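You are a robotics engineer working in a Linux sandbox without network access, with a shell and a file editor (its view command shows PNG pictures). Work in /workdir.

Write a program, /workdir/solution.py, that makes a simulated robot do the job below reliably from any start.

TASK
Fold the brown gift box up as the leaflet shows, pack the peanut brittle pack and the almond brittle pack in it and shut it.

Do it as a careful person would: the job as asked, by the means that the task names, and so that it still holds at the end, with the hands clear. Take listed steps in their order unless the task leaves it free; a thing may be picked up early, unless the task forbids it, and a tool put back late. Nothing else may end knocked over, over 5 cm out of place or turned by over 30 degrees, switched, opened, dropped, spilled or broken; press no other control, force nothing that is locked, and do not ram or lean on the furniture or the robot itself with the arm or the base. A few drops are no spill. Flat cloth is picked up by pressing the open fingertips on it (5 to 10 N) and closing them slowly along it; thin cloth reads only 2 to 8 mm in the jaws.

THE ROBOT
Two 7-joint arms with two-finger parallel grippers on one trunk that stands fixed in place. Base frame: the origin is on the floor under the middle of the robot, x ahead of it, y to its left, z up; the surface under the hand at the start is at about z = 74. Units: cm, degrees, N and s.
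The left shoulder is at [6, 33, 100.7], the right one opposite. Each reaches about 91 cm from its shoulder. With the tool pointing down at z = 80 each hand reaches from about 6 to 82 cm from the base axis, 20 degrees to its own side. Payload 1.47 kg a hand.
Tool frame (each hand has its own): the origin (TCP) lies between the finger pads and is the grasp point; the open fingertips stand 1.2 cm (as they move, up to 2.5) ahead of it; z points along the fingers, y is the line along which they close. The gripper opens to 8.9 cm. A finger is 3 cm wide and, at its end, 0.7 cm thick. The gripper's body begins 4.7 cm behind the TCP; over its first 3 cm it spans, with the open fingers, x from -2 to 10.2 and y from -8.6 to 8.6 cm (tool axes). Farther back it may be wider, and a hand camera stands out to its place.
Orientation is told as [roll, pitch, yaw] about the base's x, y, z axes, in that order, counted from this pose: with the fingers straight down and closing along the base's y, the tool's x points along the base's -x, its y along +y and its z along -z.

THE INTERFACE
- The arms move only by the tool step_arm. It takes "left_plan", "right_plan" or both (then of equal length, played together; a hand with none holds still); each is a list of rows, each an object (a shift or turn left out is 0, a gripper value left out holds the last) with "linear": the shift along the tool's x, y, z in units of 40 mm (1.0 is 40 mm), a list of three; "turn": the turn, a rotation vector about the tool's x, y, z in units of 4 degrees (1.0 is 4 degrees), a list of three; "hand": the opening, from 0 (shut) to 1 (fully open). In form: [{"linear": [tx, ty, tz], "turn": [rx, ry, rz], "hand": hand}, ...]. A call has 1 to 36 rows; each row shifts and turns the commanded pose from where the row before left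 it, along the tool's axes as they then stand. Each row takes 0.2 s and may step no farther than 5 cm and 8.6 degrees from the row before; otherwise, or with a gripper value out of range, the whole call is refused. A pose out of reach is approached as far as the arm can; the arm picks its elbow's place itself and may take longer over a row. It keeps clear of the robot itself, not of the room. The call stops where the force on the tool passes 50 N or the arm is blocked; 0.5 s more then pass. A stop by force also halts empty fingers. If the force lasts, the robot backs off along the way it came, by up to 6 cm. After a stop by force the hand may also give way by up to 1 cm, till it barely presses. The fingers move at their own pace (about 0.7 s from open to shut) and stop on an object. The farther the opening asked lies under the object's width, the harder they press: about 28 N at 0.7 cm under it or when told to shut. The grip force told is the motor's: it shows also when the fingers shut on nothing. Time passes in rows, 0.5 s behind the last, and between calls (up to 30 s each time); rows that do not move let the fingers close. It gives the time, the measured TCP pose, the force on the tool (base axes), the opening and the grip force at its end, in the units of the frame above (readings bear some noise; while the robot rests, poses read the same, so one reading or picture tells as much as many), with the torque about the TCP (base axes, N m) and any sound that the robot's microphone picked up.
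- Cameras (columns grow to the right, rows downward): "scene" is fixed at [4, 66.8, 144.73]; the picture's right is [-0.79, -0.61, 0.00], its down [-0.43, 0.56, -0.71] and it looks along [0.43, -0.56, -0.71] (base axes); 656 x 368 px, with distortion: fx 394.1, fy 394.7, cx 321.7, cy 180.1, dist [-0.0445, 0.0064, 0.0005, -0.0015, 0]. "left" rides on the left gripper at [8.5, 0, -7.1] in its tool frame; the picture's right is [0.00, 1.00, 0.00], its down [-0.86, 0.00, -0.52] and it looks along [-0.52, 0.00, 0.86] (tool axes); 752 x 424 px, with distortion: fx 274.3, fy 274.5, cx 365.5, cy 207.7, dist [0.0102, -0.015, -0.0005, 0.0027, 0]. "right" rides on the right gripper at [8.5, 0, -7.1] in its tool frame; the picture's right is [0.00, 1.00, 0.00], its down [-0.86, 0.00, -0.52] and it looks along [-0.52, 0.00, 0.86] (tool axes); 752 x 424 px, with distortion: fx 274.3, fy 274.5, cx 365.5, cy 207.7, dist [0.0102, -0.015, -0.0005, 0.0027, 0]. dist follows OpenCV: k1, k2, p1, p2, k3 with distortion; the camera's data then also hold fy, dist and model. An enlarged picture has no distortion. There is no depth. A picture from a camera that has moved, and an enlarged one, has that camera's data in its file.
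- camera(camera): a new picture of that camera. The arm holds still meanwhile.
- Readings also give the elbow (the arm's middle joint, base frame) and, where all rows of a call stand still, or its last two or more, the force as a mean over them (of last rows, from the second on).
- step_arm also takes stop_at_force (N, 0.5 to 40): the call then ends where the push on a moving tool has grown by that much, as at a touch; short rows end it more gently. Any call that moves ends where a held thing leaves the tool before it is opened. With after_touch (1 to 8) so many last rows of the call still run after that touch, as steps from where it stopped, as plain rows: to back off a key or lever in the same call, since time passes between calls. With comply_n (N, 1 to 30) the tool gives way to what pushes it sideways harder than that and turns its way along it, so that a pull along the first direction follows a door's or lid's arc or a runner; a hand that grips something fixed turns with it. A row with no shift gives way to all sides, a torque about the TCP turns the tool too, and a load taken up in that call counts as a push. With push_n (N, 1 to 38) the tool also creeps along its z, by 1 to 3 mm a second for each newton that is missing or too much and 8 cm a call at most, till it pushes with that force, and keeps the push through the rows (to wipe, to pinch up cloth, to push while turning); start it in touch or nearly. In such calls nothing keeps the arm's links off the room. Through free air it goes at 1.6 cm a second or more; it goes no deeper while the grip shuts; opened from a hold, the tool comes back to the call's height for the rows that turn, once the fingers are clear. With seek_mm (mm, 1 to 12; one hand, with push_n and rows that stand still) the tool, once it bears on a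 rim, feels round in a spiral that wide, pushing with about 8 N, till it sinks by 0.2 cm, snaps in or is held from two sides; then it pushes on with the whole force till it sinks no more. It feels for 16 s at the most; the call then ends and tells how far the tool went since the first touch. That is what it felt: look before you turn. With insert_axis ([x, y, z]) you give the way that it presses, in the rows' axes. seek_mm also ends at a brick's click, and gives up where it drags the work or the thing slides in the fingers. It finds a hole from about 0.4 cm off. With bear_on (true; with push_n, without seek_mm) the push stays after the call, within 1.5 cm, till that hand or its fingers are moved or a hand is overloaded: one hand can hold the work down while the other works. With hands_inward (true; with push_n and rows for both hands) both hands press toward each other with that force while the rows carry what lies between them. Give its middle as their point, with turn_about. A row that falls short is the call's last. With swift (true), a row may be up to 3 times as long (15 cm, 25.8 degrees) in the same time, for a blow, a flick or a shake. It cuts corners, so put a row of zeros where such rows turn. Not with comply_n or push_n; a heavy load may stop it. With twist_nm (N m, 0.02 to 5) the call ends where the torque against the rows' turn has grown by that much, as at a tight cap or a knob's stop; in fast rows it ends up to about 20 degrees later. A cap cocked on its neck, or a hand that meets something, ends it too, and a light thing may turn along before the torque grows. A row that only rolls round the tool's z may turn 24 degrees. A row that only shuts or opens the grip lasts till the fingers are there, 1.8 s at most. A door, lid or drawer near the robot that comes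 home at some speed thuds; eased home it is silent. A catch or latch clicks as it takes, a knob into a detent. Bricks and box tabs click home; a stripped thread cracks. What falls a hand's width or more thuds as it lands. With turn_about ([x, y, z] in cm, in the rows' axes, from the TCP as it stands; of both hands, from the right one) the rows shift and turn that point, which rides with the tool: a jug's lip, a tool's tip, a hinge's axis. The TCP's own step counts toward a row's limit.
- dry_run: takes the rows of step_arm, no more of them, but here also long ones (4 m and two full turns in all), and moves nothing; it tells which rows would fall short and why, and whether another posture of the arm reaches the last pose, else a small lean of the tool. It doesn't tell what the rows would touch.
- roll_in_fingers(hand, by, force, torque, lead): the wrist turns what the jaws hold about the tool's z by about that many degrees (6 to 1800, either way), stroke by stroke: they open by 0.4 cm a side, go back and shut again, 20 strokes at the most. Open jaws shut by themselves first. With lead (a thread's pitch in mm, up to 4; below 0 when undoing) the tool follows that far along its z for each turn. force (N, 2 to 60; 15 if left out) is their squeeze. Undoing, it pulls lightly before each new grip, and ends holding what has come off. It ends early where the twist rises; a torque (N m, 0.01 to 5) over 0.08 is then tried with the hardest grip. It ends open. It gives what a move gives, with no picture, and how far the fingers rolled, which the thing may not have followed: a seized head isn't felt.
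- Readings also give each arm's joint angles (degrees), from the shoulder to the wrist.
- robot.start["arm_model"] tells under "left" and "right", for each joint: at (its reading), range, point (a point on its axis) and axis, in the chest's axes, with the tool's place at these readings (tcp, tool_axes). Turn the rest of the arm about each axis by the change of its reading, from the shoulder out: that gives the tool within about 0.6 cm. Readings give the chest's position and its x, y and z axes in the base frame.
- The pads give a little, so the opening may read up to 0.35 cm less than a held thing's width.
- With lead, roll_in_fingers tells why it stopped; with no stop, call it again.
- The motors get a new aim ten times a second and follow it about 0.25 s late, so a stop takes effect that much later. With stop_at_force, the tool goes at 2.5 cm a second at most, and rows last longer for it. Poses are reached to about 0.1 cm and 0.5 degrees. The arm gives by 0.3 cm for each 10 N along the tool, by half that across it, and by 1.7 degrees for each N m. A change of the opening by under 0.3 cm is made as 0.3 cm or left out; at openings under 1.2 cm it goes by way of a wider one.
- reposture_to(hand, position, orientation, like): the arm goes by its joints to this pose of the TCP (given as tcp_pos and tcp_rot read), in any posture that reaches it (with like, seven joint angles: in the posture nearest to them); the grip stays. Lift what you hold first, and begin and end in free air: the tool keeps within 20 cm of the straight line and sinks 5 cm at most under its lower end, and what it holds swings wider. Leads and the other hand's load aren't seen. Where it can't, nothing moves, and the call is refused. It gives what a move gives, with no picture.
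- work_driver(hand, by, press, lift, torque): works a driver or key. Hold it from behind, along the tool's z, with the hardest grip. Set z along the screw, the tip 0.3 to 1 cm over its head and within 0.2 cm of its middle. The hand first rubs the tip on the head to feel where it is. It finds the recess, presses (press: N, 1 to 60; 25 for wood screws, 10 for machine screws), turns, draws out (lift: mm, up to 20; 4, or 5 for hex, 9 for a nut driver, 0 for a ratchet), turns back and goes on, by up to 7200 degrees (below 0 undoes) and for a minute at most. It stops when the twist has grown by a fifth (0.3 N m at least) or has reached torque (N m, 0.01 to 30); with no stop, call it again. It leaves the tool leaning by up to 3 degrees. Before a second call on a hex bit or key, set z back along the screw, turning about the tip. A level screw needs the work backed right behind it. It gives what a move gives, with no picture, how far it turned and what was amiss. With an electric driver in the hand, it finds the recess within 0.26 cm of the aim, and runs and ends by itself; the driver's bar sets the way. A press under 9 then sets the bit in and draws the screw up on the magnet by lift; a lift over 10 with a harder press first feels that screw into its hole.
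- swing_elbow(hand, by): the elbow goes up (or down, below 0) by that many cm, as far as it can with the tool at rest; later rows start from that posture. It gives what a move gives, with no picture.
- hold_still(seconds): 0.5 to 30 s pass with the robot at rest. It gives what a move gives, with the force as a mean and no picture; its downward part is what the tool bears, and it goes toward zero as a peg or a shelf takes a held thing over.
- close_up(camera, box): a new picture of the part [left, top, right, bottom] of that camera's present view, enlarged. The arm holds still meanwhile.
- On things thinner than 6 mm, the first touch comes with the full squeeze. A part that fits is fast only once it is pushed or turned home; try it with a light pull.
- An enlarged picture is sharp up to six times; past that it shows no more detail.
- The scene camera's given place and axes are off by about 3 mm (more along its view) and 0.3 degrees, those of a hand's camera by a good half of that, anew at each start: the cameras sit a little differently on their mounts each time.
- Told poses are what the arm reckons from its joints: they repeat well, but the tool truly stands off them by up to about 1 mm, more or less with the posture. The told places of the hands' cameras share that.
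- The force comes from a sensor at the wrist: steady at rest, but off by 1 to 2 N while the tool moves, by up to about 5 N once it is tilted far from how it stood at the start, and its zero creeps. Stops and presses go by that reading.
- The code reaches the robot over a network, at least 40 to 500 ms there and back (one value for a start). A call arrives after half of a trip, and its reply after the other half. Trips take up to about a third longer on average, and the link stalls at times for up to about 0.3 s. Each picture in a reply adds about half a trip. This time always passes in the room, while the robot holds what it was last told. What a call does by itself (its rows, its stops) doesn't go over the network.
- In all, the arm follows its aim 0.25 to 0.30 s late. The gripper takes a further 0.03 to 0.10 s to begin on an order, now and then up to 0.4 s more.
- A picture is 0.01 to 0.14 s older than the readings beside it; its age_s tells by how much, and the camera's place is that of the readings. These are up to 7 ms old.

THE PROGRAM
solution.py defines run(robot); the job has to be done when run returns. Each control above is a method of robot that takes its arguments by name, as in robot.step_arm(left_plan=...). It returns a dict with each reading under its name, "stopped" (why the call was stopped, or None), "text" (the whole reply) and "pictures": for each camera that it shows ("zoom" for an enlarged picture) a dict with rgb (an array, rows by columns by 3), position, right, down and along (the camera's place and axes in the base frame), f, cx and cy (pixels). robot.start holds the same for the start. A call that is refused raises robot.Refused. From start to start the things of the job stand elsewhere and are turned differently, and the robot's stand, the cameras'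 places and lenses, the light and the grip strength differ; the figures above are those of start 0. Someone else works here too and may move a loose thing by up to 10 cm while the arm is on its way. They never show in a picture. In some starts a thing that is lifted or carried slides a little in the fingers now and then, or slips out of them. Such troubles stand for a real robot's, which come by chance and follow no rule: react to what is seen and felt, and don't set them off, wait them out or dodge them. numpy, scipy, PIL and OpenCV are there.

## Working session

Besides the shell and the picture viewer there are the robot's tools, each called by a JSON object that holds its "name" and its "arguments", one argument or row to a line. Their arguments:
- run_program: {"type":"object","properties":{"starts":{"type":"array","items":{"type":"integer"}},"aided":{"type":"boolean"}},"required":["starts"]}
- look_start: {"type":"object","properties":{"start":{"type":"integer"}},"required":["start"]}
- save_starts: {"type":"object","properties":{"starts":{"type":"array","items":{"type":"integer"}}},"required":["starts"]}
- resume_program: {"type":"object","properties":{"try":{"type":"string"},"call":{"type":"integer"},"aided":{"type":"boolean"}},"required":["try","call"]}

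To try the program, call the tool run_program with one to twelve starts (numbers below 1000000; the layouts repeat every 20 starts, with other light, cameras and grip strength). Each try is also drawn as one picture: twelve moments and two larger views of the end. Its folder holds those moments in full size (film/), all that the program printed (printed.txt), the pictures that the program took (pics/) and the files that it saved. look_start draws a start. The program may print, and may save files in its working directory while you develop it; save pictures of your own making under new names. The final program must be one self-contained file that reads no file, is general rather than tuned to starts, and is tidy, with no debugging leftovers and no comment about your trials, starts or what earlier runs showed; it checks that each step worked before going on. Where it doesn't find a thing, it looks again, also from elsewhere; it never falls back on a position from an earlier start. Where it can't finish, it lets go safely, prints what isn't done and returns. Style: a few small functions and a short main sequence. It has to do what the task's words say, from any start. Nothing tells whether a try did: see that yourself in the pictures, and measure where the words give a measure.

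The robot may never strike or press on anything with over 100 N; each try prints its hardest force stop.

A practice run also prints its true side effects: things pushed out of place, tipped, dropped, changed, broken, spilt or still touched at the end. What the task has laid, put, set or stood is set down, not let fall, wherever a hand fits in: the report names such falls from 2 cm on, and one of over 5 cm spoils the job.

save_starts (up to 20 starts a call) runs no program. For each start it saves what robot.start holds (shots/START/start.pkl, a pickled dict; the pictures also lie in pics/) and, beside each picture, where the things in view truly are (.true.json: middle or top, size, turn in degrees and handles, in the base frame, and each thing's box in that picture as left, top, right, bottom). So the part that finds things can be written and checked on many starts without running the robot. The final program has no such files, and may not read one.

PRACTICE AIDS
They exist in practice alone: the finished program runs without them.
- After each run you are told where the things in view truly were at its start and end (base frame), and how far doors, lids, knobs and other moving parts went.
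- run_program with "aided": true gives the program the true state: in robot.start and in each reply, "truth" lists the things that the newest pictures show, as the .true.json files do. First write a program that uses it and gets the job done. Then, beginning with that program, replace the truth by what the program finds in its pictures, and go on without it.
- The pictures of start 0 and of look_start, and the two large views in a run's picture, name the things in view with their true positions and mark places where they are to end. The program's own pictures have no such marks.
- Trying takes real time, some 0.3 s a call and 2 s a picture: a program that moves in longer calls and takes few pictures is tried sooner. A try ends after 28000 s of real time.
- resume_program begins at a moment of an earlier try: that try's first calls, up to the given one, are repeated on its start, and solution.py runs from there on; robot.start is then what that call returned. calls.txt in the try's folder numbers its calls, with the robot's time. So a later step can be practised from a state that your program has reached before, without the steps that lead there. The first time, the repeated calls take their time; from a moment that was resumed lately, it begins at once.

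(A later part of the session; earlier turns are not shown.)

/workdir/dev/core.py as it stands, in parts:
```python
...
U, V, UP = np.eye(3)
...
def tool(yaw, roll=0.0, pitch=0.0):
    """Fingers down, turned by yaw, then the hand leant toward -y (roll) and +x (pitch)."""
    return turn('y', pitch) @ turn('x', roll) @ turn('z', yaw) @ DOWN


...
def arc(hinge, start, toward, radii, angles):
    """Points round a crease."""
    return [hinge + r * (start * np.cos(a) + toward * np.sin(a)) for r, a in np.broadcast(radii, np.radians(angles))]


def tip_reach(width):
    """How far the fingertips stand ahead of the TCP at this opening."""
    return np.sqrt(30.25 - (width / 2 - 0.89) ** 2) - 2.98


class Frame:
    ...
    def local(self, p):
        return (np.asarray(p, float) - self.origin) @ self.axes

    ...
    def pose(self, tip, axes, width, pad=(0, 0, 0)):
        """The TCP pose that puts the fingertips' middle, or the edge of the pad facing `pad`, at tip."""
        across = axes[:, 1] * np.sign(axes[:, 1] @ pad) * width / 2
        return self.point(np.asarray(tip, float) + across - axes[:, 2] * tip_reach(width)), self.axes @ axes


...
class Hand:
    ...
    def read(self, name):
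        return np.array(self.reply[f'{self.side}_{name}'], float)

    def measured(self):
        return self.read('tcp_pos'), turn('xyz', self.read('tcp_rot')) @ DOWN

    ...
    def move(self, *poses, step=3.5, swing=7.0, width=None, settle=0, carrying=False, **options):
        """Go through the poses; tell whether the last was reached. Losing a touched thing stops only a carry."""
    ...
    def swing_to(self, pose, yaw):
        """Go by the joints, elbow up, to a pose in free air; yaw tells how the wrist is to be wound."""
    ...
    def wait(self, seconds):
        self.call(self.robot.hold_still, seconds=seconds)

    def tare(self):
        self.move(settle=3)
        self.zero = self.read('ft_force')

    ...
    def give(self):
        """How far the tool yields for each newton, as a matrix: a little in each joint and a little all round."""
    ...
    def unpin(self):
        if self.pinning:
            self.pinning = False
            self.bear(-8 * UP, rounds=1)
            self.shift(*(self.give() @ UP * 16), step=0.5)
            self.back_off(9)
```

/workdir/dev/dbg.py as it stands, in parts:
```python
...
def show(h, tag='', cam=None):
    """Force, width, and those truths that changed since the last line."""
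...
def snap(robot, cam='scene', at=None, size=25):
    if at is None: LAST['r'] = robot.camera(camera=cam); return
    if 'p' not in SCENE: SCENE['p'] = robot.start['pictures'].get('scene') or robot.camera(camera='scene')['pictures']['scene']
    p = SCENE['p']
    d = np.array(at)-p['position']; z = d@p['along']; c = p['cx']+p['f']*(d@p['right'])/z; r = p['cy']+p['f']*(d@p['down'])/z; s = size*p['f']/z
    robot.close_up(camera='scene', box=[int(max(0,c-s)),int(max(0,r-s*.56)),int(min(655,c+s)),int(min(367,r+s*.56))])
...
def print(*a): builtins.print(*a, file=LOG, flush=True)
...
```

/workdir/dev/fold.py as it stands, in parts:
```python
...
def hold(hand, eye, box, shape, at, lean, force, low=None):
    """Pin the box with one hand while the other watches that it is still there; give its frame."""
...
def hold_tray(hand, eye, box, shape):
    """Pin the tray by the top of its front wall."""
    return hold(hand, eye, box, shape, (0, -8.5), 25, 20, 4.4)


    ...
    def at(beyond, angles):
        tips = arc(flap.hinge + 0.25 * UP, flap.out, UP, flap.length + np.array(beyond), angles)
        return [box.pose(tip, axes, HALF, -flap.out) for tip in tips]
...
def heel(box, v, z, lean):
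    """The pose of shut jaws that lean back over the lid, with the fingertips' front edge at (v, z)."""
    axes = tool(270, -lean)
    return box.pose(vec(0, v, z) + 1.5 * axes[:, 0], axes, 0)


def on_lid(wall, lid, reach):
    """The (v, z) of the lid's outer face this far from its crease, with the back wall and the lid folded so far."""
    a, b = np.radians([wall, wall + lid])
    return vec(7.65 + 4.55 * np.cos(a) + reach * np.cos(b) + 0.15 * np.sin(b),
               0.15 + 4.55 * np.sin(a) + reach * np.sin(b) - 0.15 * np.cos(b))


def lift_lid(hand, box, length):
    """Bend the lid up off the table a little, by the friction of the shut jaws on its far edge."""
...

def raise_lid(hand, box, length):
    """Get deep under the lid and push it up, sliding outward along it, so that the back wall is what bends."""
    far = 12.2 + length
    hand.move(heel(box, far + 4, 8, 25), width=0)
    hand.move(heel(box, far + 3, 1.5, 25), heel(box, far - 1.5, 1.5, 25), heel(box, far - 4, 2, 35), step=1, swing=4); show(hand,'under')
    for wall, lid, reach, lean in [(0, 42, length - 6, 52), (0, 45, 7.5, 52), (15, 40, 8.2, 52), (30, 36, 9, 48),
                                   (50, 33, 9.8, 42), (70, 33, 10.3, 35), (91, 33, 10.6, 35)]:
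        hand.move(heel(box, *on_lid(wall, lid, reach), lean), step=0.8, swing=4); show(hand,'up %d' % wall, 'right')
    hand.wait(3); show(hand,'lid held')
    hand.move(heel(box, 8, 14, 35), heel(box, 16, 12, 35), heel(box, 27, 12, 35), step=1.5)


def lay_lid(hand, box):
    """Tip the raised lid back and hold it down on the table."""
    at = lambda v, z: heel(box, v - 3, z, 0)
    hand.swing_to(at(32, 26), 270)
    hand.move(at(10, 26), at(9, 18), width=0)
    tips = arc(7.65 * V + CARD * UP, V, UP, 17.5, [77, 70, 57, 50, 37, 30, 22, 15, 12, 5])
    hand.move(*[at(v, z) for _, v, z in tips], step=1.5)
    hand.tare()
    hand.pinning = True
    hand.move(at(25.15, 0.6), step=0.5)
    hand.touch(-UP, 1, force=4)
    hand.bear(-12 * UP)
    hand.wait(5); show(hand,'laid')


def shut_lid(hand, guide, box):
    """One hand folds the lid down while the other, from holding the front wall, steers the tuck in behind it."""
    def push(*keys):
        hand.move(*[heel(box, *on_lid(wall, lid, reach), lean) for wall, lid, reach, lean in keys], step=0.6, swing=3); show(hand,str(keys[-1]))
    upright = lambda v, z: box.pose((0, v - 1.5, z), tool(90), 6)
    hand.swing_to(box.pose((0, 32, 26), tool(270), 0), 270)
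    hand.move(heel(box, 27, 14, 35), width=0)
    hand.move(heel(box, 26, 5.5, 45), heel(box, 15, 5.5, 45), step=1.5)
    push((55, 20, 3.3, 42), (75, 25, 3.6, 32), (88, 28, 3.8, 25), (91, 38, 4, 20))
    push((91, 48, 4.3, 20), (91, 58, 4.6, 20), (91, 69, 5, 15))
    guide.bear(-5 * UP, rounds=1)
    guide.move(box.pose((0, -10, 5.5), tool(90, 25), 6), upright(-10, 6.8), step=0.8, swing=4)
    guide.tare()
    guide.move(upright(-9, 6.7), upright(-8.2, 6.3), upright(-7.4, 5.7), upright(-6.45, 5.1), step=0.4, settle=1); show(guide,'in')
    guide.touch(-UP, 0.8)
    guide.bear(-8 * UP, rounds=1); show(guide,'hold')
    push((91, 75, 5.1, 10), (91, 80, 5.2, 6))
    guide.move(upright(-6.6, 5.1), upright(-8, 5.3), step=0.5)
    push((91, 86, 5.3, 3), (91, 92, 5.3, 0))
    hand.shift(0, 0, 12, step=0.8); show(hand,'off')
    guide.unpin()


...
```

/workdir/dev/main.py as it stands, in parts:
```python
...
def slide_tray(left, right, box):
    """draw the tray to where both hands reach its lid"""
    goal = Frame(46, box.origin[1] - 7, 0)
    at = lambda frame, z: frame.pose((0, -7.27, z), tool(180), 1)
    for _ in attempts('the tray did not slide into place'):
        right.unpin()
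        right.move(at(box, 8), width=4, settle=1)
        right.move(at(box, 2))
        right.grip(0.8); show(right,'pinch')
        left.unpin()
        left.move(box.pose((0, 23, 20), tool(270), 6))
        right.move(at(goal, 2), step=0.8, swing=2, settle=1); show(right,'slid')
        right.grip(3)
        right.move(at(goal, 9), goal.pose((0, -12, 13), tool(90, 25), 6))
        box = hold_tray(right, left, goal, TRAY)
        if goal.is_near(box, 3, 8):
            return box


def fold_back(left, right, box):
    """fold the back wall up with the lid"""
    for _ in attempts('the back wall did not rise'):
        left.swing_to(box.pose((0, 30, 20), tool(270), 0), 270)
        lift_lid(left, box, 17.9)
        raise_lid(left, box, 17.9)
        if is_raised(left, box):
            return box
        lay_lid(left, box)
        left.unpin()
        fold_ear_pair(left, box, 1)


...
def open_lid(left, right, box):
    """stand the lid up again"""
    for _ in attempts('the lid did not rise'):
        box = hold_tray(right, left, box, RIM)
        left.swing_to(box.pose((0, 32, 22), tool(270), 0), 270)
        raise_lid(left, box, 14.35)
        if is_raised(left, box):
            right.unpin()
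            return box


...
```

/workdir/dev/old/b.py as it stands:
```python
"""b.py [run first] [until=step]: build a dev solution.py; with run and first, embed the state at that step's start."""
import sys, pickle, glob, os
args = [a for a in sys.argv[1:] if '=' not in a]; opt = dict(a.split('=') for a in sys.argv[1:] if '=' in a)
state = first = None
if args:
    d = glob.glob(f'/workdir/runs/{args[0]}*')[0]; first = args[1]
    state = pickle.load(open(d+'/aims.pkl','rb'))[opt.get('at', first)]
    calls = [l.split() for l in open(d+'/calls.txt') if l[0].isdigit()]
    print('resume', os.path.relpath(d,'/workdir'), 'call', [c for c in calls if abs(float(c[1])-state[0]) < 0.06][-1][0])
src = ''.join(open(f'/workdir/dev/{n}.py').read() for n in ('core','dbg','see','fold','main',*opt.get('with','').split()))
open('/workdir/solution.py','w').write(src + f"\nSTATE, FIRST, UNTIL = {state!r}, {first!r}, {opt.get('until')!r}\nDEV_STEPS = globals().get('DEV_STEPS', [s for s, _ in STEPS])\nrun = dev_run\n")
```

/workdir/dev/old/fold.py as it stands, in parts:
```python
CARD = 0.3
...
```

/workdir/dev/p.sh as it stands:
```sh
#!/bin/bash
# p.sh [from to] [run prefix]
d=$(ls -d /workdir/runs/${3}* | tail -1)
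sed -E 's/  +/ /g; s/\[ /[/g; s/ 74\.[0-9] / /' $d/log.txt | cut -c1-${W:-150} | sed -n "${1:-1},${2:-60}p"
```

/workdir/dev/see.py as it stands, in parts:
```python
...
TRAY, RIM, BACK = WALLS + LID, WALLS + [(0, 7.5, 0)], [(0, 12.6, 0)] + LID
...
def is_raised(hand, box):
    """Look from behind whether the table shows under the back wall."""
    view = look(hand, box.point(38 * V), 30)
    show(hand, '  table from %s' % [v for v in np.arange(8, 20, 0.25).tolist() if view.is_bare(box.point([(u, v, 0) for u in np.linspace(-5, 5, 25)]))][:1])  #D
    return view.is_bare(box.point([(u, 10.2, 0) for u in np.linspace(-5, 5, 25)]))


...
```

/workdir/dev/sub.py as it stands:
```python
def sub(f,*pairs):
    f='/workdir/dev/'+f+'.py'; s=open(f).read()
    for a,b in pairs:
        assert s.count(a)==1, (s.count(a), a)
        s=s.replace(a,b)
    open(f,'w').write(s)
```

```bash
cd /workdir; dev/p.sh 1 50 074; echo; dev/p.sh 1 50 076; echo; dev/p.sh 1 40 075
```

```text
== fold_back 475 [46.1 11.5 0. ] T None 
bend10 l 0 5 1 w0.0 | A=45.4,-24.2,75.7,146 FW=89 IW=90 L=5 LFE=90 LS=89 P=53.2,-29.4,75.7,146 RBE=83 RFE=90 RS=89 WT=90 box=46,11.4,0
bend20 l 0 8 2 w0.0 | L=10 LF=1 box=46,11.3,0
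bend30 l 0 9 4 w0.0 | L=21 LF=3
bend40 l 0 6 4 w0.0 | L=38 box=46.1,11.3,0
lifted -0.35 l 0 0 0 w0.0 | BW=-1 L=8 LBE=81 LF=1
under l 0 0 0 w0.0 | L=18
lid held l 0 1 0 w0.0 | L=111 LBE=82 LF=2 box=46.2,11.7,0,10
 angle seen 54 l 0 0 0 w0.0 | BW=9 L=60 box=46.2,11.8,0,7
== fold_lid_flaps 540 [46.1 11.5 0. ] T 46.2,11.8,0,7 A=45.4,-24.2,75.7,146 FW=89 IW=90 L=60 LFE=90 LS=89 P=53.2,-29.4,75.7,146 RBE=83 RFE=90 RS=89 WT
laid l 0 0 13 w0.0 | BW=0 L=0 LF=1 box=46.1,12,0
 refit [0.15 0.68] -0.1 0.8
flick -0.13 l 14 0 3 w8.9 | BW=2 RLW=33 WT=89 box=46.2,12.1,0,2
off l 0 0 0 w8.9 | RLW=12
under l 7 0 3 w4.6 | RLW=61
held l 1 2 4 w4.5 | RLW=165
 angle seen 93 l 0 0 -1 w4.4 | RLW=97
flick -0.02 l -11 0 1 w8.9 | LLW=32
off l 0 0 0 w8.9 | LLW=10
under l -18 1 11 w4.8 | LLW=46 box=46.2,12.1,-1,2
held l 0 -2 4 w4.5 | LLW=160
 angle seen 97 l 0 0 0 w4.4 | LLW=94
flick -0.14 l 0 15 5 w8.9 | LF=35
off l 0 0 0 w8.9 | LF=13
under l 0 5 3 w4.5 | LF=68
held l 1 3 3 w4.5 | LF=102
 angle seen 47 l 0 0 0 w4.4 | LF=56
== open_lid 767 [46.3 12.2 -0.1] T 46.2,12.1,-1,2 A=45.4,-24.2,75.7,146 FW=89 IW=90 LFE=90 LS=89 P=53.2,-29.4,75.7,146 RBE=83 RFE=90 RS=89 WT=89 LF=56
 refit [-0.14 0.2 ] -0.4 0.88
 refit [-0. -0.05] -0.2 0.88
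 refit [-0.01 -0.04] -0.1 0.84
pinned r 0 0 19 w6.2 | L=8 box=46.1,12.2,-1
under l 0 0 0 w0.0 | BW=4 L=18
lid held l 0 1 0 w0.0 | L=97 LBE=154 LLW=104 RLW=107 box=46.1,12.2,-1,1
 angle seen 48 l 0 0 -1 w0.0 | BW=14 L=43 LBE=91 RBE=90 box=46.1,12.2,-1
== put_packs_in 825 [46.1 12.4 -0.5] T 46.1,12.2,-1 A=45.4,-24.2,75.7,146 FW=89 IW=90 L=43 LFE=90 LS=89 P=53.2,-29.4,75.7,146 RBE=90 RFE=90 RS=89 WT=8
 pack red [53.26 -29.27] 146.3 0.76 1.0
 refit [0.04 0.22] -0.1 1.0
 in box [7.55 -41.78] 146.9
 near [-0.26 -0.23] 0.67
grasp 4.96 7.2 r 0 0 1 w5.0 | LLW=94 P=53.2,-29.4,75.7,147 RLW=97
carried 7.8 r 0 0 -1 w5.0 | P=49.4,-2.5,78.6,0,1
 refit [-0.02 -0.05] -0.3 0.99
down r -2 0 4 w5.0 | P=49.5,12.5,75.2,-1
 pack red [49.56 12.37] -0.6 0.69 1.0
 refit [-0.02 0.04] 0.1 1.0
 in box [3.43 -0.22] -0.0
 pack green [45.6 -24.16] 146.4 0.58 1.0
 refit [0.01 -0.09] -0.0 1.0
 in box [-0.18 -36.7 ] 147.0

== fold_back 475 [46.1 11.5 0. ] T None 
bend10 l 0 8 1 w0.0 | A=45.4,-24.2,75.7,146 BW=3 FW=89 IW=90 L=5 LBE=81 LS=89 P=53.2,-29.4,75.7,146 RBE=83 RS=89 WT=90 box=46,11.3,0
bend20 l 0 9 2 w0.0 | BW=6 L=12 LF=1
bend30 l -1 9 4 w0.0 | BW=4 L=25 LF=3
bend40 l 0 6 4 w0.0 | BW=0 L=39
lifted -0.50 l 0 0 0 w0.0 | L=9 LF=1
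under l 0 0 0 w0.0 | BW=1 L=18 box=46.1,11.3,0
lid held l 0 0 0 w0.0 | BW=11 L=85 LF=2 box=46.1,11.4,0
 table from [13.0] l 0 0 0 w0.0 | BW=6 L=42 LF=1 LFE=90 RFE=90
laid l 1 0 12 w0.0 | BW=0 L=0
ear held l 1 0 0 w2.0 | BW=2 L=8 RBE=159
ear rest l 0 0 0 w5.8 | RBE=94
ear held l 1 0 -1 w1.8 | LBE=161
ear rest l 0 0 0 w5.8 | LBE=96
 ears out []
bend10 l 0 0 0 w0.0 | BW=3 L=16 LBE=95
bend20 l 0 0 0 w0.0 | BW=4 L=21
bend30 l -1 1 1 w0.0 | BW=6 L=28
bend40 l 0 0 0 w0.0 | BW=7 L=36
lifted -0.65 l 0 0 0 w0.0 | BW=5 L=21
under l 0 0 0 w0.0 | 
lid held l 0 0 0 w0.0 | BW=4 L=42
 table from [14.25] l 0 0 0 w0.0 | 
laid l 1 -1 11 w0.0 | BW=0 L=0
ear held l 2 0 2 w2.0 | BW=2 L=8 RBE=159 RS=90
ear rest l 0 0 0 w5.8 | RBE=95
ear held l 1 0 0 w1.9 | LBE=162
ear rest l 0 0 0 w5.8 | LBE=97
 ears out []
bend10 l 0 0 0 w0.0 | L=17
bend20 l 0 1 -1 w0.0 | BW=4 L=21
bend30 l 0 1 0 w0.0 | BW=6 L=28
bend40 l 0 1 0 w0.0 | BW=7 L=36
lifted -0.65 l 0 0 0 w0.0 | BW=5 L=21
under l -1 0 0 w0.0 | 
lid held l 0 0 0 w0.0 | BW=4 L=40
 table from [15.5] l 0 0 0 w0.0 | 
laid l 0 1 12 w0.0 | BW=0 L=0
ear held l 1 1 0 w2.0 | BW=2 L=8 RBE=159
ear rest l 0 0 0 w5.8 | RBE=95
ear held l 0 0 0 w2.0 | LBE=160
ear rest l 0 0 0 w5.8 | LBE=97
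 ears out []
Traceback (most recent call last):
 File "solution.py", line 311, in dev_run
 mark(L, R, box, step.__name__); box = step(L, R, box)
 ~~~~^^^^^^^^^^^
 File "solution.py", line 934, in fold_back
 for _ in attempts('the back wall did not rise'):
 ~~~~~~~~^^^^^^^^^^^^^^^^^^^^^^^^^^^^^^

== shut 1106 [46. 12.5 0.7] T None 
 refit [0.14 -0.98] -0.3 0.8
 refit [0.01 -0.04] -0.1 0.81
 refit [-0.01 -0.02] -0.0 0.77
pinned r 0 1 19 w6.2 | A=42.6,12.6,75.2,1 FW=89 IW=89 L=45 LBE=89 LF=67 LFE=90 LLW=96 LS=89 P=49.7,11.6,75.2,0 RBE=89 RFE=90 RS=89 WT=90 box=46.2,11.5
(91, 38, 4, 20) l 0 1 0 w0.0 | BW=79 L=56 RLW=96
(91, 69, 5, 15) l 0 1 2 w0.0 | BW=90 L=68 LBE=90 RBE=90
in r 1 -1 0 w6.0 | BW=87 L=72 LF=100
hold r 0 -1 9 w6.0 | BW=85 L=75 LBE=89 LF=97 RBE=89
(91, 80, 5.2, 6) l -1 2 4 w0.0 | BW=89 L=79 LBE=90 LF=102 RBE=90
(91, 92, 5.3, 0) l -1 0 4 w0.0 | BW=90 L=90 LF=90
off l 1 0 0 w0.0 | BW=87 LF=89
rest l 0 0 0 w0.0 | LBE=89 RBE=89
 lid below [5.7] 0.0
== end 1184 [46.2 11.5 0.3] T 46.2,11.5,1 A=42.6,12.6,75.2,1 FW=89 IW=89 L=90 LBE=89 LF=89 LFE=90 LLW=96 LS=89 P=49.7,11.6,75.2,0 RBE=89 RFE=90 RS=89 
```

```bash
cd /workdir; cat > dev/e4.py <<'E'

def fshow(hand, box, tag):
    hand.move(settle=3); snap(hand.robot, 'right')
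    f = hand.push() @ box.axes
    p = box.local(hand.measured()[0] + hand.aim[1][:, 2] * tip_reach(0) - 1.5 * hand.aim[1][:, 0])
    MB = ((p[1] - 7.65) * f[2] - (p[2] - 0.15) * f[1]) / 100
    show(hand, f'{tag} f={f[1:].round(2)} at={p[1:].round(1)} MB={MB:.3f}')

def polar(hand, box, length, end):
    far = 12.2 + length
    hand.move(heel(box, far + 4, 8, 25), width=0)
    hand.move(heel(box, far + 3, 1.5, 25), heel(box, far - 1.5, 1.5, 25), heel(box, far - 4, 2, 35), step=1, swing=4); show(hand,'under')
    hand.move(heel(box, far, 2, 35)); hand.tare(); hand.move(heel(box, far - 4, 2, 35), step=1)
    angles = np.linspace(18, end, 6)
    for a, p in zip(angles, arc(7.65 * V, V, UP, length + 0.6 + angles / 70, angles)):
        hand.move(heel(box, *p[1:], 35), step=1); fshow(hand, box, 'polar%d'%a)

def fold_back(left, right, box):
    left.swing_to(box.pose((0, 30, 20), tool(270), 0), 270)
    lift_lid(left, box, 17.9)
    polar(left, box, 17.9, 95)
    left.move(heel(box, 18, 17, 35), heel(box, 27, 12, 30), heel(box, 27, 1.8, 27), step=1.5); left.tare(); fshow(left, box, 'rest')
    for v in (20, 17, 15, 14, 13.2):
        left.move(heel(box, v, 1.8, 27), step=0.8); fshow(left, box, 'in %g' % v)
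    for wall, lid, reach, lean in [(5, 70, 1.3, 27), (10, 65, 1.2, 27), (15, 60, 1.2, 27), (20, 55, 1.2, 27), (25, 50, 1.2, 27), (30, 48, 1.1, 27), (40, 45, 1, 27), (50, 40, 0.8, 27), (60, 40, 0.4, 27), (75, 0, -0.3, 27), (91, 0, -0.7, 27)]:
        left.move(heel(box, *on_lid(wall, lid, reach), lean), step=0.4); fshow(left, box, 'arc %d' % wall)
    left.wait(3); fshow(left, box, 'held')
    left.move(heel(box, 13, 4, 27), heel(box, 27, 6, 27), heel(box, 30, 16, 27), step=1.5); fshow(left, box, 'rest')
    print(is_raised(left, box))
    lay_lid(left, box); left.unpin(); fshow(left, box, 'laid')
    left.swing_to(box.pose((0, 34, 20), tool(270), 0), 270)
    polar(left, box, 17.9, 124)
    return box
DEV_STEPS = [fold_back]
E
python3 dev/b.py 073_start0 fold_back with=e4 && python3 dev/smoke.py | tail -3; python3 dev/b.py 073_start12 fold_back with=e4 | head -1;  python3 dev/b.py 073_start0 fold_back with=e4
```

```text
resume runs/073_start0 call 252
smoke: calls 133 time 169.9
resume runs/073_start12 call 269
resume runs/073_start0 call 252
```

{"name": "resume_program", "arguments": {
  "try": "runs/073_start0",
  "call": 252,
  "aided": true
}}

```text
start 0: the program ran to its end; ended at 682 s after 148 calls; force stops 0; side effects: gift box front is still touched; gift box roll is still touched; gift box flap is still touched; picture: runs/078_start0/film.png
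truly, at the start (base frame, cm): brown gift box middle [40.0, 13.7, 74.1], turned 7.0 degrees; peanut brittle pack middle [53.2, -29.4, 75.7], turned 146.0 degrees; brown gift box inside top [39.9, 13.8, 74.3], turned 7.0 degrees; almond brittle pack middle [45.4, -24.2, 75.7], turned 146.0 degrees; brown gift box right side middle [50.8, 15.1, 74.1], turned to 0.0 degrees (shut 90.0, open 0.0); brittle board middle [49.3, -26.8, 74.4], turned 146.0 degrees; brown gift box front wall middle [41.2, 3.8, 74.1], turned to -0.0 degrees (shut 90.0, open 0.0); brown gift box right front ear middle [52.1, 5.0, 74.1], turned to -0.0 degrees (shut 90.0, open 0.0); brown gift box wall top middle [41.6, 1.3, 74.1], turned to -0.0 degrees (shut 90.0, open 0.0); brown gift box inner wall middle [41.9, -1.3, 74.1], turned to 0.0 degrees (shut 90.0, open 0.0); brown gift box back wall middle [38.7, 23.5, 74.1], turned to -0.0 degrees (shut 90.0, open 0.0); brown gift box right back ear middle [49.5, 24.8, 74.1], turned to 0.0 degrees (shut 90.0, open 0.0); brown gift box left side middle [29.1, 12.3, 74.1], turned to 0.0 degrees (shut 90.0, open 0.0); brown gift box left front ear middle [30.5, 2.2, 74.1], turned to -0.0 degrees (shut 90.0, open 0.0); brown gift box left back ear middle [27.9, 22.1, 74.1], turned to 0.0 degrees (shut 90.0, open 0.0); brown gift box lid middle [37.5, 32.8, 74.1], turned to 0.0 degrees (shut 90.0, open 0.0)
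truly, at the end (base frame, cm): brown gift box middle [46.3, 11.3, 74.2], turned 0.0 degrees; peanut brittle pack middle [53.2, -29.4, 75.7], turned 146.0 degrees; almond brittle pack middle [45.4, -24.2, 75.7], turned 146.0 degrees; brown gift box wall top middle [46.2, 4.0, 78.7], turned to 89.5 degrees (shut 90.0, open 0.0); brown gift box lid flap middle [46.3, 9.8, 89.0], turned to 1.3 degrees (shut 90.0, open 0.0); brown gift box front wall middle [46.2, 3.7, 76.4], turned to 89.4 degrees (shut 90.0, open 0.0); brown gift box inner wall middle [46.2, 4.4, 76.4], turned to 89.6 degrees (shut 90.0, open 0.0); brown gift box lid middle [46.3, 16.3, 82.8], turned to 80.0 degrees (shut 90.0, open 0.0); brown gift box left side middle [37.6, 11.4, 76.4], turned to 89.2 degrees (shut 90.0, open 0.0); brown gift box right side middle [55.0, 11.3, 76.4], turned to 89.2 degrees (shut 90.0, open 0.0); brown gift box left lid wing middle [36.4, 16.2, 83.0], turned to 0.0 degrees (shut 90.0, open 0.0); brown gift box right lid wing middle [56.2, 16.0, 83.0], turned to 0.0 degrees (shut 90.0, open 0.0); brown gift box left back ear middle [40.2, 18.8, 76.4], turned to 88.0 degrees (shut 90.0, open 0.0); brown gift box right back ear middle [52.5, 18.7, 76.4], turned to 88.0 degrees (shut 90.0, open 0.0); brown gift box back wall middle [46.3, 20.3, 76.0], turned to 56.4 degrees (shut 90.0, open 0.0); brittle board middle [49.3, -26.8, 74.4], turned 146.0 degrees
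truly, parts that move: brown gift box right side turns from 90 (shut) to 0 (open) degrees: 0 at the start, 0 to 89.3 on the way, 89.2 at the end; brown gift box front wall turns from 90 (shut) to 0 (open) degrees: -0 at the start, -0 to 90.5 on the way, 89.4 at the end; brown gift box right front ear turns from 90 (shut) to 0 (open) degrees: -0 at the start, -0 to -0 on the way, -0 at the end; brown gift box wall top turns from 90 (shut) to 0 (open) degrees: -0 at the start, -0 to 89.5 on the way, 89.5 at the end; brown gift box inner wall turns from 90 (shut) to 0 (open) degrees: 0 at the start, 0 to 89.6 on the way, 89.6 at the end; brown gift box back wall turns from 90 (shut) to 0 (open) degrees: -0 at the start, -0.7 to 70.6 on the way, 56.4 at the end; brown gift box right back ear turns from 90 (shut) to 0 (open) degrees: 0 at the start, 0 to 88 on the way, 88 at the end; brown gift box left side turns from 90 (shut) to 0 (open) degrees: 0 at the start, 0 to 89.3 on the way, 89.2 at the end
```

```bash
cd /workdir; dev/p.sh 1 70
```

```text
== fold_back 475 [46.1 11.5 0. ] T None 
bend10 l 0 8 1 w0.0 | A=45.4,-24.2,75.7,146 BW=4 FW=89 IW=90 L=5 LBE=81 LS=89 P=53.2,-29.4,75.7,146 RBE=83 RS=89 WT=90 box=46,11.3,0
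bend20 l 1 8 2 w0.0 | BW=6 L=12 LF=1
bend30 l 0 9 4 w0.0 | BW=4 L=24 LF=3 box=46.1,11.3,0
bend40 l 0 6 3 w0.0 | BW=0 L=39
lifted -0.50 l 0 0 0 w0.0 | L=9 LF=1
under l -1 0 0 w0.0 | BW=1 L=18
polar18 f=[-0.5 0.3] at=[25.5 5.9] MB=0.082 l 0 0 0 w0.0 | BW=5 L=23
polar33 f=[-0.3 0.4] at=[23.5 10.5] MB=0.094 l 0 0 0 w0.0 | BW=9 FW=90 L=29 box=46.1,11.3,0,3
polar48 f=[-0.7 0.2] at=[20.3 14.5] MB=0.126 l 0 1 0 w0.0 | BW=13 L=36 LF=2 box=46.1,11.3,0,5
polar64 f=[-1.2 1.1] at=[16.2 17.6] MB=0.302 l 0 1 -1 w0.0 | BW=21 L=44 box=46.1,11.3,0,7
polar79 f=[-1.5 1.3] at=[11.2 19.3] MB=0.334 l 0 2 -1 w0.0 | BW=24 L=58 box=46.2,11.3,0,9
polar95 f=[-1.2 0.5] at=[5.9 19.8] MB=0.227 l 0 1 0 w0.0 | BW=25 L=78 LBE=82 box=46.2,11.4,0,7
rest f=[0.3 0.1] at=[27.1 1.8] MB=0.014 l 0 0 0 w0.0 | BW=9 FW=89 L=37 box=46.2,11.5,0,1
in 20 f=[-0.1 0.2] at=[20.1 1.8] MB=0.027 l 0 0 0 w0.0 | BW=10 L=43
in 17 f=[-0.1 0. ] at=[17.1 1.9] MB=0.002 l 0 0 0 w0.0 | BW=12 L=49
in 15 f=[-0.5 0.3] at=[15.1 1.9] MB=0.031 l 0 0 0 w0.0 | BW=14 L=55 LF=1
in 14 f=[-0.5 0.4] at=[14.1 1.9] MB=0.034 l 0 0 0 w0.0 | L=58
in 13.2 f=[-0.3 0. ] at=[13.3 1.8] MB=0.005 l 0 0 0 w0.0 | BW=15 L=61 box=46.2,11.4,0,1
arc 5 f=[-0.5 0.3] at=[12.8 1.8] MB=0.024 l 0 0 0 w0.0 | BW=16 L=63
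arc 10 f=[-0.7 0.3] at=[12.7 2.1] MB=0.029 l 0 1 0 w0.0 | L=62 box=46.2,11.4,0,2
arc 15 f=[-0.7 0.7] at=[12.6 2.5] MB=0.051 l 0 1 -1 w0.0 | box=46.2,11.4,0,3
arc 20 f=[-0.6 0.5] at=[12.5 2.9] MB=0.041 l 0 1 0 w0.0 | 
arc 25 f=[-0.3 0.3] at=[12.3 3.3] MB=0.023 l 0 0 0 w0.0 | BW=17
arc 30 f=[-0.4 0.4] at=[12.1 3.5] MB=0.031 l 0 0 0 w0.0 | BW=18
arc 40 f=[-4.5 0.2] at=[11.7 4.2] MB=0.189 l -1 4 0 w0.0 | BW=25 FW=90 L=58 box=46.2,11.4,0,4
arc 50 f=[-4.8 -0.3] at=[11.1 4.6] MB=0.201 l 0 5 0 w0.0 | BW=34 L=62 LBE=84 RBE=84 box=46.2,11.4,0,3
arc 60 f=[-3.6 -0.8] at=[10.3 4.7] MB=0.141 l 0 4 1 w0.0 | BW=49 FW=89 L=59 LBE=86 RBE=86 box=46.2,11.4,0,1
arc 75 f=[-6.2 -8.6] at=[9.3 4.6] MB=0.139 l -3 6 9 w0.0 | BW=58 L=82 LBE=87 RBE=87 box=46.2,11.4,0
arc 91 f=[-8. -18.4] at=[8.2 4.9] MB=0.279 l -6 8 18 w0.0 | BW=70 L=85 LBE=88 RBE=88
held f=[-7.3 -17.7] at=[8.2 4.9] MB=0.251 l -5 7 18 w0.0 | BW=71 L=84 box=46.3,11.3,0
rest f=[-0.1 0. ] at=[30.1 16. ] MB=0.016 l 0 0 0 w0.0 | BW=36 L=46
 table from [10.5] l 0 1 0 w0.0 | 
False
laid l 0 0 13 w0.0 | BW=0 L=0
laid f=[0.2 0.4] at=[22.2 9.6] MB=0.039 l 0 0 0 w0.0 | BW=4 L=7
under l -1 0 0 w0.0 | BW=5 L=13
polar18 f=[-0. 0.2] at=[25.5 5.8] MB=0.036 l 0 0 0 w0.0 | BW=11 L=16
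polar39 f=[-0.2 0.4] at=[22.4 12.1] MB=0.083 l 0 0 0 w0.0 | BW=20 L=27
polar60 f=[-0.2 0.6] at=[17.2 16.9] MB=0.090 l 0 0 -1 w0.0 | BW=30 L=38
polar81 f=[-0.7 0.7] at=[10.5 19.5] MB=0.155 l 0 1 -1 w0.0 | BW=41 L=51
polar102 f=[-0.5 0.3] at=[3.2 19.5] MB=0.084 l 0 0 0 w0.0 | BW=50 L=64
polar124 f=[0. -0.2] at=[-3.8 16.8] MB=0.023 l 0 0 0 w0.0 | BW=56 L=80
== end 681 [46.1 11.5 0. ] T 46.3,11.3,0 A=45.4,-24.2,75.7,146 BW=56 FW=89 IW=90 L=80 LBE=88 LS=89 P=53.2,-29.4,75.7,146 RBE=88 RS=89 WT=90 LF=1
```

```bash
cd /workdir; for s in 12 14 15; do echo "# $s"; sed -n '/== shut/,$p' runs/073_start$s/log.txt | grep -v refit | cut -c1-150; done; cat dev/smoke.py | head -40; cat dev/sub.py
```

```text
# 12
== shut 1044 [46.3 11.1 -0.1] T 46.2,11.4,0 A=43,11.7,75.2,180 P=49.9,11.6,75.2,180 RS=89 RBE=90 RFE=90 LS=89 LBE=90 LFE=90 IW=90 WT=89 FW=89 L=13 LF=
pinned r -1 0 20 w6.2 | P=50.1,11.6,75.2,180 box=46.3,11.4,0
(91, 38, 4, 20) l 0 2 0 w0.0 | A=43.1,11.7,75.2,180 BW=91 L=37
(91, 69, 5, 15) l 0 1 2 w0.0 | L=68
in r 0 -2 0 w5.9 | BW=90 LF=98
hold r -1 -1 9 w6.0 | BW=89 L=70 LF=96
(91, 80, 5.2, 6) l 0 3 5 w0.0 | BW=91 L=77 LF=98
(91, 92, 5.3, 0) l -1 1 4 w0.0 | A=43,11.7,75.2,180 BW=90 L=91 LF=90
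off l 0 0 0 w0.0 | LF=89
rest l 0 -1 0 w0.0 | 
  lid below [np.float64(5.2)]
== end 1127 [46.4 11.2 -0. ] T 46.3,11.4,0 A=43,11.7,75.2,180 P=50.1,11.6,75.2,180 RS=89 RBE=90 RFE=90 LS=89 LBE=90 LFE=90 IW=90 WT=89 FW=89 L=91 LF=8
# 14
== shut 1026 [45.9 11.5  0.4] T 45.9,11.7,1 A=42.3,12.8,75.2,1 P=49.5,11.8,75.2,0 RS=89 RBE=90 RFE=90 LS=89 LBE=90 LFE=90 IW=89 WT=90 FW=89 L=13 LF=57
pinned r 0 1 20 w6.2 | A=42.3,12.9,75.2,1 box=46,11.7,1
(91, 38, 4, 20) l 0 1 0 w0.0 | BW=91 L=26
(91, 69, 5, 15) l 0 2 2 w0.0 | L=64
in r -1 -3 0 w6.0 | A=42.4,12.8,75.2,1 BW=90 L=61 LF=111
hold r 1 1 6 w6.0 | L=62 LF=112
(91, 80, 5.2, 6) l -5 9 16 w0.0 | BW=91 L=66 LF=116 P=49.6,11.7,75.2,0 box=46,11.6,1
(91, 92, 5.3, 0) l -8 8 26 w0.0 | A=42.6,12.6,75.2,1 L=75 LF=94 P=49.7,11.5,75.2,0 box=46.2,11.4,1
off l 1 0 0 w0.0 | BW=86 L=80 LF=88
rest l 1 0 0 w0.0 | BW=64 L=53 LBE=89 LF=67 P=49.7,11.6,75.2,0 RBE=89 box=46.2,11.5,1
  lid below [np.float64(5.9)]
== end 1106 [46.  12.5  0.7] T 46.2,11.5,1 A=42.6,12.6,75.2,1 P=49.7,11.6,75.2,0 RS=89 RBE=89 RFE=90 LS=89 LBE=89 LFE=90 IW=89 WT=90 FW=89 L=53 LF=67 
# 15
== shut 998 [46.3 11.  -0.4] T 46.3,11.3,0 A=42.8,11,75.2,-180 P=49.7,10.9,75.2,180 RS=89 RBE=90 RFE=90 LS=89 LBE=90 LFE=90 IW=93 WT=86 FW=89 L=14 LF=
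pinned r -1 0 20 w6.1 | A=42.9,11,75.2,-180 P=49.9,11,75.2,180
(91, 38, 4, 20) l 1 3 0 w0.0 | BW=91 L=38 P=50,11,75.2,180
(91, 69, 5, 15) l 0 1 2 w0.0 | L=68
in r 0 -2 0 w5.8 | BW=90 L=69 LF=96
hold r 0 0 7 w5.9 | BW=89 L=71 LF=95
(91, 80, 5.2, 6) l 0 2 3 w0.0 | BW=90 L=79 LF=96
(91, 92, 5.3, 0) l 0 2 4 w0.0 | L=90 LF=90
off l 0 0 0 w0.0 | 
rest l 0 0 0 w0.0 | 
  lid below [np.float64(5.5)]
== end 1076 [46.3 11.1 -0.2] T 46.3,11.3,0 A=42.9,11,75.2,-180 P=50,11,75.2,180 RS=89 RBE=90 RFE=90 LS=89 LBE=90 LFE=90 IW=93 WT=86 FW=89 L=90 LF=90 B
"""Run solution.py against a robot without physics, to catch slips of the pen."""
import os, pickle, numpy as np, sys, builtins
from scipy.spatial.transform import Rotation as Ro
os.makedirs('/tmp/smoke', exist_ok=True); os.chdir('/tmp/smoke')
G = {}; exec(compile(open('/workdir/solution.py').read(), 'solution.py', 'exec'), G)
start = pickle.load(open('/workdir/shots/4/start.pkl','rb')); start.pop('truth', None)
pic = pickle.load(open('/workdir/runs/062_start2/views.pkl','rb'))['L']
D = G['DOWN']
class Robot:
    class Refused(Exception): pass
    def __init__(s): s.start = start; s.r = dict(start, stopped=None, text='heard: click, click'); s.n = 0
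    def out(s): s.n += 1; s.r['time_s'] = round(s.r['time_s'] + .5, 1); return dict(s.r)
    def step_arm(s, left_plan=None, right_plan=None, **o):
        for side, plan in (('left', left_plan), ('right', right_plan)):
            if plan is None: continue
            assert 1 <= len(plan) <= 36
            p = np.array(s.r[side+'_tcp_pos'], float); A = Ro.from_euler('xyz', s.r[side+'_tcp_rot'], degrees=True).as_matrix() @ D
            for row in plan:
                assert np.linalg.norm(row['linear'])*4 <= 5 and np.linalg.norm(row['turn'])*4 <= 8.6 and 0 <= row.get('hand', 0) <= 1
                p = p + A @ np.array(row['linear'])*4; A = A @ Ro.from_rotvec(np.array(row['turn'])*4, degrees=True).as_matrix()
                if 'hand' in row: s.r[side+'_grip_width'] = row['hand']*8.87; s.r[side+'_grip_force'] = 22
            s.r[side+'_tcp_pos'] = p.tolist(); s.r[side+'_tcp_rot'] = Ro.from_matrix(A @ D).as_euler('xyz', degrees=True).tolist(); s.r['time_s'] += .2*len(plan)
        return s.out()
    def reposture_to(s, hand, position, orientation, like): s.r[hand+'_tcp_pos'] = position; s.r[hand+'_tcp_rot'] = orientation; return s.out()
    def hold_still(s, seconds): return s.out()
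    def camera(s, camera): return dict(pictures={camera: pic}, text='', stopped=None)
    def close_up(s, camera, box): return dict(pictures={}, text='', stopped=None)
def wrap(owner, name, value):
    if name not in (owner if isinstance(owner, dict) else vars(owner)): return
    f = owner[name] if isinstance(owner, dict) else getattr(owner, name)
    def g(*a, **k):
        try: f(*a, **k)
        except G['Trouble']: pass
        return value(*a, **k)
    owner.__setitem__(name, g) if isinstance(owner, dict) else setattr(owner, name, g)
F = G['Frame']
for n in ('touch', 'bear', 'pin'): wrap(G['Hand'], n, lambda *a, **k: True)
wrap(G, 'locate', lambda view, shape, guess=None: guess or F(48, 19, 1)); wrap(G, 'board_edge', lambda *a: -10); wrap(G, 'prise', lambda *a, **k: 0.1)
wrap(G, 'angle_seen', lambda *a, **k: 90); wrap(G['View'], 'is_bare', lambda *a, **k: True); wrap(G, 'pick', lambda *a: True)
import itertools; PK = itertools.cycle([F(45, -20, 20), F(49, 12.3, 0)]); wrap(G, 'find_pack', lambda *a, **k: next(PK))
def sub(f,*pairs):
    f='/workdir/dev/'+f+'.py'; s=open(f).read()
    for a,b in pairs:
        assert s.count(a)==1, (s.count(a), a)
        s=s.replace(a,b)
    open(f,'w').write(s)
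```

View /workdir/runs/078_start0/film.png

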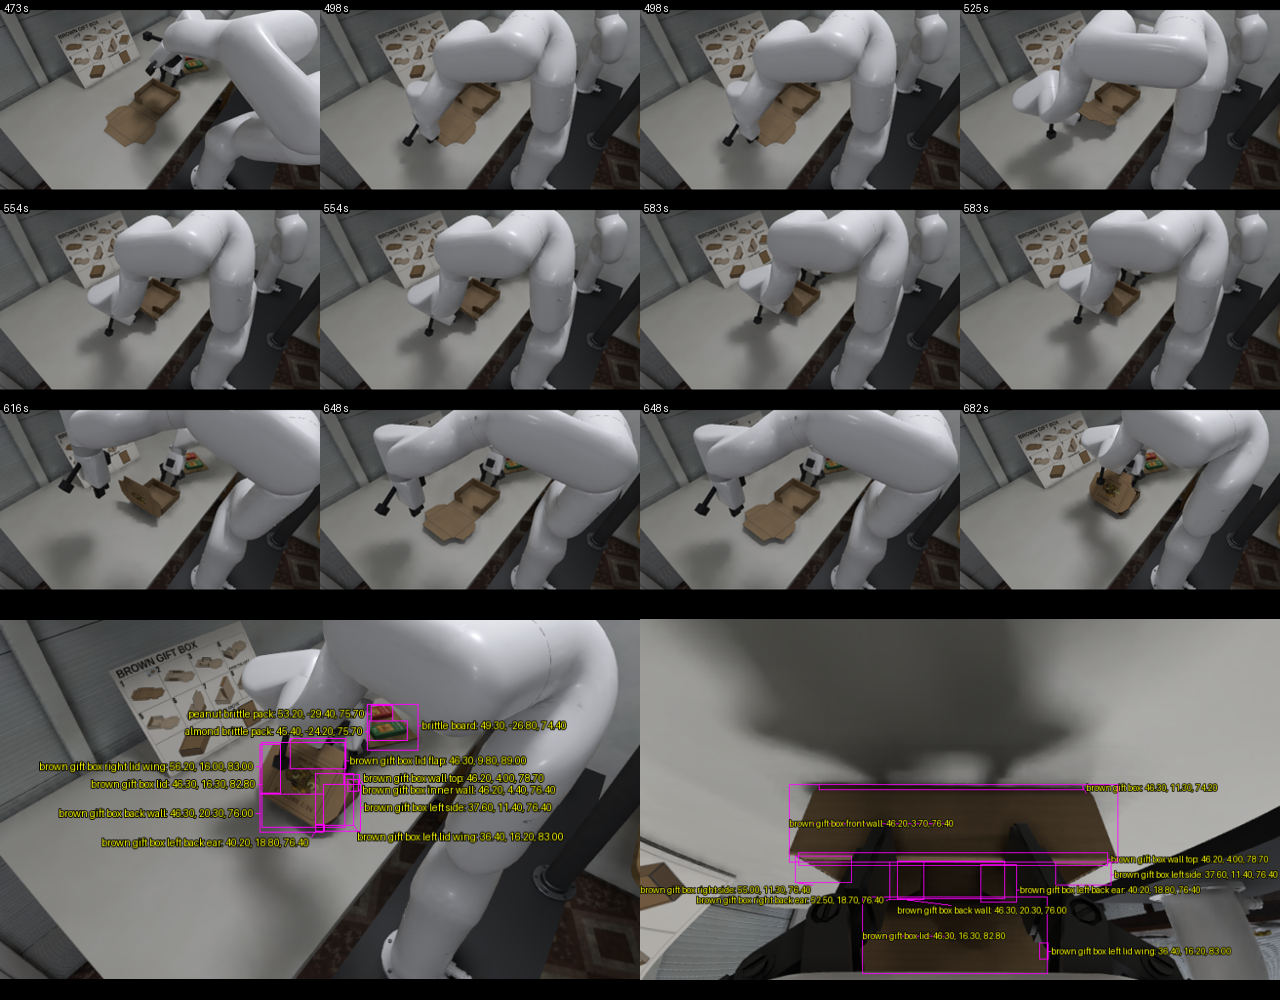

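```bash
cd /workdir; cp dev/fold.py dev/old/fold_077.py; cp dev/main.py dev/old/main_077.py; python3 - <<'E'
exec(open('/workdir/dev/sub.py').read())
s=open('/workdir/dev/fold.py').read()
old=s[s.index('def raise_lid('):s.index('def lay_lid(')]
new='''def raise_lid(hand, box, length):
    """Get under the lid's raised edge and push it up so far that a hand fits in behind it."""
    far, angles = 12.2 + length, np.linspace(18, 88, 6)
    hand.move(heel(box, far + 4, 8, 25), width=0)
    hand.move(heel(box, far + 3, 1.5, 25), heel(box, far - 1.5, 1.5, 25), heel(box, far - 4, 2, 35), step=1, swing=4); show(hand,'under')
    hand.move(*[heel(box, v, z, 35) for _, v, z in arc(7.65 * V, V, UP, length + 0.6 + angles / 70, angles)], step=1); show(hand,'up','right')
    hand.move(heel(box, 18, 16, 35), heel(box, 28, 12, 25), step=1.5); show(hand,'away','right')


def raise_back(hand, box):
    """Push the back wall upright by its upper edge: pushed by the lid, only the lid's crease may give."""
    hand.move(heel(box, 28, 1, 15), heel(box, 13, 1, 15), step=1.5); show(hand,'low','right')
    for v, z in [(12.1, 1), (11.9, 1.55), (11.5, 2.15), (10.8, 2.7), (9.5, 3.2), (7.75, 3.4)]:
        hand.move(heel(box, v, z, 15), step=0.4); show(hand,'back %g' % v,'right')
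    hand.wait(5); show(hand,'held','right')


'''
sub('fold',(old,new),
 ('''    hand.move(at(10, 26), at(9, 18), width=0)
    tips = arc(7.65 * V + CARD * UP, V, UP, 17.5, [77, 70, 57, 50, 37, 30, 22, 15, 12, 5])''',
  '''    hand.move(at(3, 26), at(3, 18), width=0)
    tips = arc(7.65 * V + CARD * UP, V, UP, 17.5, [90, 77, 70, 57, 50, 37, 30, 22, 15, 12, 5])'''),
 ('''    hand.move(heel(box, 27, 14, 35), width=0)
    hand.move(heel(box, 26, 5.5, 45), heel(box, 15, 5.5, 45), step=1.5)
    push((55, 20, 3.3, 42), (75, 25, 3.6, 32), (88, 28, 3.8, 25), (91, 38, 4, 20))
    push((91, 48, 4.3, 20), (91, 58, 4.6, 20), (91, 69, 5, 15))
''','''    hand.move(heel(box, 28, 12, 25), width=0)
    raise_back(hand, box)
    push((91, 0, 0.3, 15), (91, 30, 1.5, 15), (91, 45, 2.2, 15))
    push((91, 56, 2.8, 15))
    push((91, 64, 3.8, 15))
    push((91, 69, 5, 15))
'''),
 ("step=0.6, swing=3); show(hand,str(keys[-1]))","step=0.6, swing=3); show(hand,str(keys[-1]),'right')"))
sub('main',("        box = hold_tray(right, left, goal, TRAY)\n","        box = hold(right, left, goal, TRAY, (0, -1.5), 32, 30)\n"),
 ("""        raise_lid(left, box, 17.9)
""","""        raise_lid(left, box, 17.9)
        raise_back(left, box)
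        left.move(heel(box, 28, 6, 15), heel(box, 30, 18, 15), step=1.5)
"""),
 ("""        raise_lid(left, box, 14.35)
""","""        raise_lid(left, box, 14.35)
        raise_back(left, box)
        left.move(heel(box, 28, 6, 15), heel(box, 30, 18, 15), step=1.5)
"""))
E
python3 dev/b.py 073_start0 slide_tray && python3 dev/smoke.py | tail -3
```

```text
resume runs/073_start0 call 229
smoke: calls 420 time 507.6
```

{"name": "resume_program", "arguments": {
  "try": "runs/073_start0",
  "call": 229,
  "aided": true
}}

```text
start 0: the program ran to its end; ended at 701 s after 135 calls; force stops 2, the hardest at 55 N; side effects: none; picture: runs/079_start0/film.png
truly, at the start (base frame, cm): brown gift box middle [40.0, 13.7, 74.1], turned 7.0 degrees; peanut brittle pack middle [53.2, -29.4, 75.7], turned 146.0 degrees; brown gift box inside top [39.9, 13.8, 74.3], turned 7.0 degrees; almond brittle pack middle [45.4, -24.2, 75.7], turned 146.0 degrees; brown gift box right side middle [50.8, 15.1, 74.1], turned to 0.0 degrees (shut 90.0, open 0.0); brittle board middle [49.3, -26.8, 74.4], turned 146.0 degrees; brown gift box front wall middle [41.2, 3.8, 74.1], turned to -0.0 degrees (shut 90.0, open 0.0); brown gift box right front ear middle [52.1, 5.0, 74.1], turned to -0.0 degrees (shut 90.0, open 0.0); brown gift box wall top middle [41.6, 1.3, 74.1], turned to -0.0 degrees (shut 90.0, open 0.0); brown gift box inner wall middle [41.9, -1.3, 74.1], turned to 0.0 degrees (shut 90.0, open 0.0); brown gift box back wall middle [38.7, 23.5, 74.1], turned to -0.0 degrees (shut 90.0, open 0.0); brown gift box right back ear middle [49.5, 24.8, 74.1], turned to 0.0 degrees (shut 90.0, open 0.0); brown gift box left side middle [29.1, 12.3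, 74.1], turned to 0.0 degrees (shut 90.0, open 0.0); brown gift box left front ear middle [30.5, 2.2, 74.1], turned to -0.0 degrees (shut 90.0, open 0.0); brown gift box left back ear middle [27.9, 22.1, 74.1], turned to 0.0 degrees (shut 90.0, open 0.0); brown gift box lid middle [37.5, 32.8, 74.1], turned to 0.0 degrees (shut 90.0, open 0.0)
truly, at the end (base frame, cm): brown gift box middle [42.3, 7.5, 74.2], turned 3.0 degrees; peanut brittle pack middle [53.2, -29.4, 75.7], turned 146.0 degrees; brown gift box inside top [42.3, 7.7, 74.4], turned 3.0 degrees; almond brittle pack middle [45.4, -24.2, 75.7], turned 146.0 degrees; brown gift box lid flap middle [40.8, 35.1, 78.0], turned to 28.7 degrees (shut 90.0, open 0.0); brown gift box wall top middle [42.8, 0.1, 78.7], turned to 86.7 degrees (shut 90.0, open 0.0); brown gift box lid middle [41.3, 26.7, 75.5], turned to 12.1 degrees (shut 90.0, open 0.0); brown gift box right lid wing middle [51.1, 27.5, 75.5], turned to 0.0 degrees (shut 90.0, open 0.0); brown gift box right back ear middle [48.1, 15.3, 76.5], turned to 86.2 degrees (shut 90.0, open 0.0); brown gift box inner wall middle [42.7, 0.5, 76.5], turned to 92.4 degrees (shut 90.0, open 0.0); brown gift box right side middle [51.0, 8.0, 76.5], turned to 89.0 degrees (shut 90.0, open 0.0); brown gift box front wall middle [42.8, -0.2, 76.4], turned to 89.4 degrees (shut 90.0, open 0.0); brown gift box left side middle [33.7, 7.0, 76.5], turned to 89.1 degrees (shut 90.0, open 0.0); brown gift box back wall middle [41.8, 17.4, 74.2], turned to -1.7 degrees (shut 90.0, open 0.0); brown gift box left back ear middle [35.8, 14.4, 76.5], turned to 90.1 degrees (shut 90.0, open 0.0); brown gift box left lid wing middle [31.4, 26.4, 75.5], turned to 0.0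 degrees (shut 90.0, open 0.0)
truly, parts that move: brown gift box right side turns from 90 (shut) to 0 (open) degrees: 0 at the start, 0 to 146.4 on the way, 89 at the end; brown gift box front wall turns from 90 (shut) to 0 (open) degrees: -0 at the start, -0 to 90.6 on the way, 89.4 at the end; brown gift box right front ear turns from 90 (shut) to 0 (open) degrees: -0 at the start, -27.9 to 157.9 on the way, 89.6 at the end; brown gift box wall top turns from 90 (shut) to 0 (open) degrees: -0 at the start, -0 to 98.1 on the way, 86.7 at the end; brown gift box inner wall turns from 90 (shut) to 0 (open) degrees: 0 at the start, 0 to 109 on the way, 92.4 at the end; brown gift box back wall turns from 90 (shut) to 0 (open) degrees: -0 at the start, -1.8 to 22.1 on the way, -1.7 at the end; brown gift box right back ear turns from 90 (shut) to 0 (open) degrees: 0 at the start, -27.9 to 156.1 on the way, 86.2 at the end; brown gift box left side turns from 90 (shut) to 0 (open) degrees: 0 at the start, 0 to 145 on the way, 89.1 at the end
FAILED fold_back Trouble('an ear did not fold in')
```

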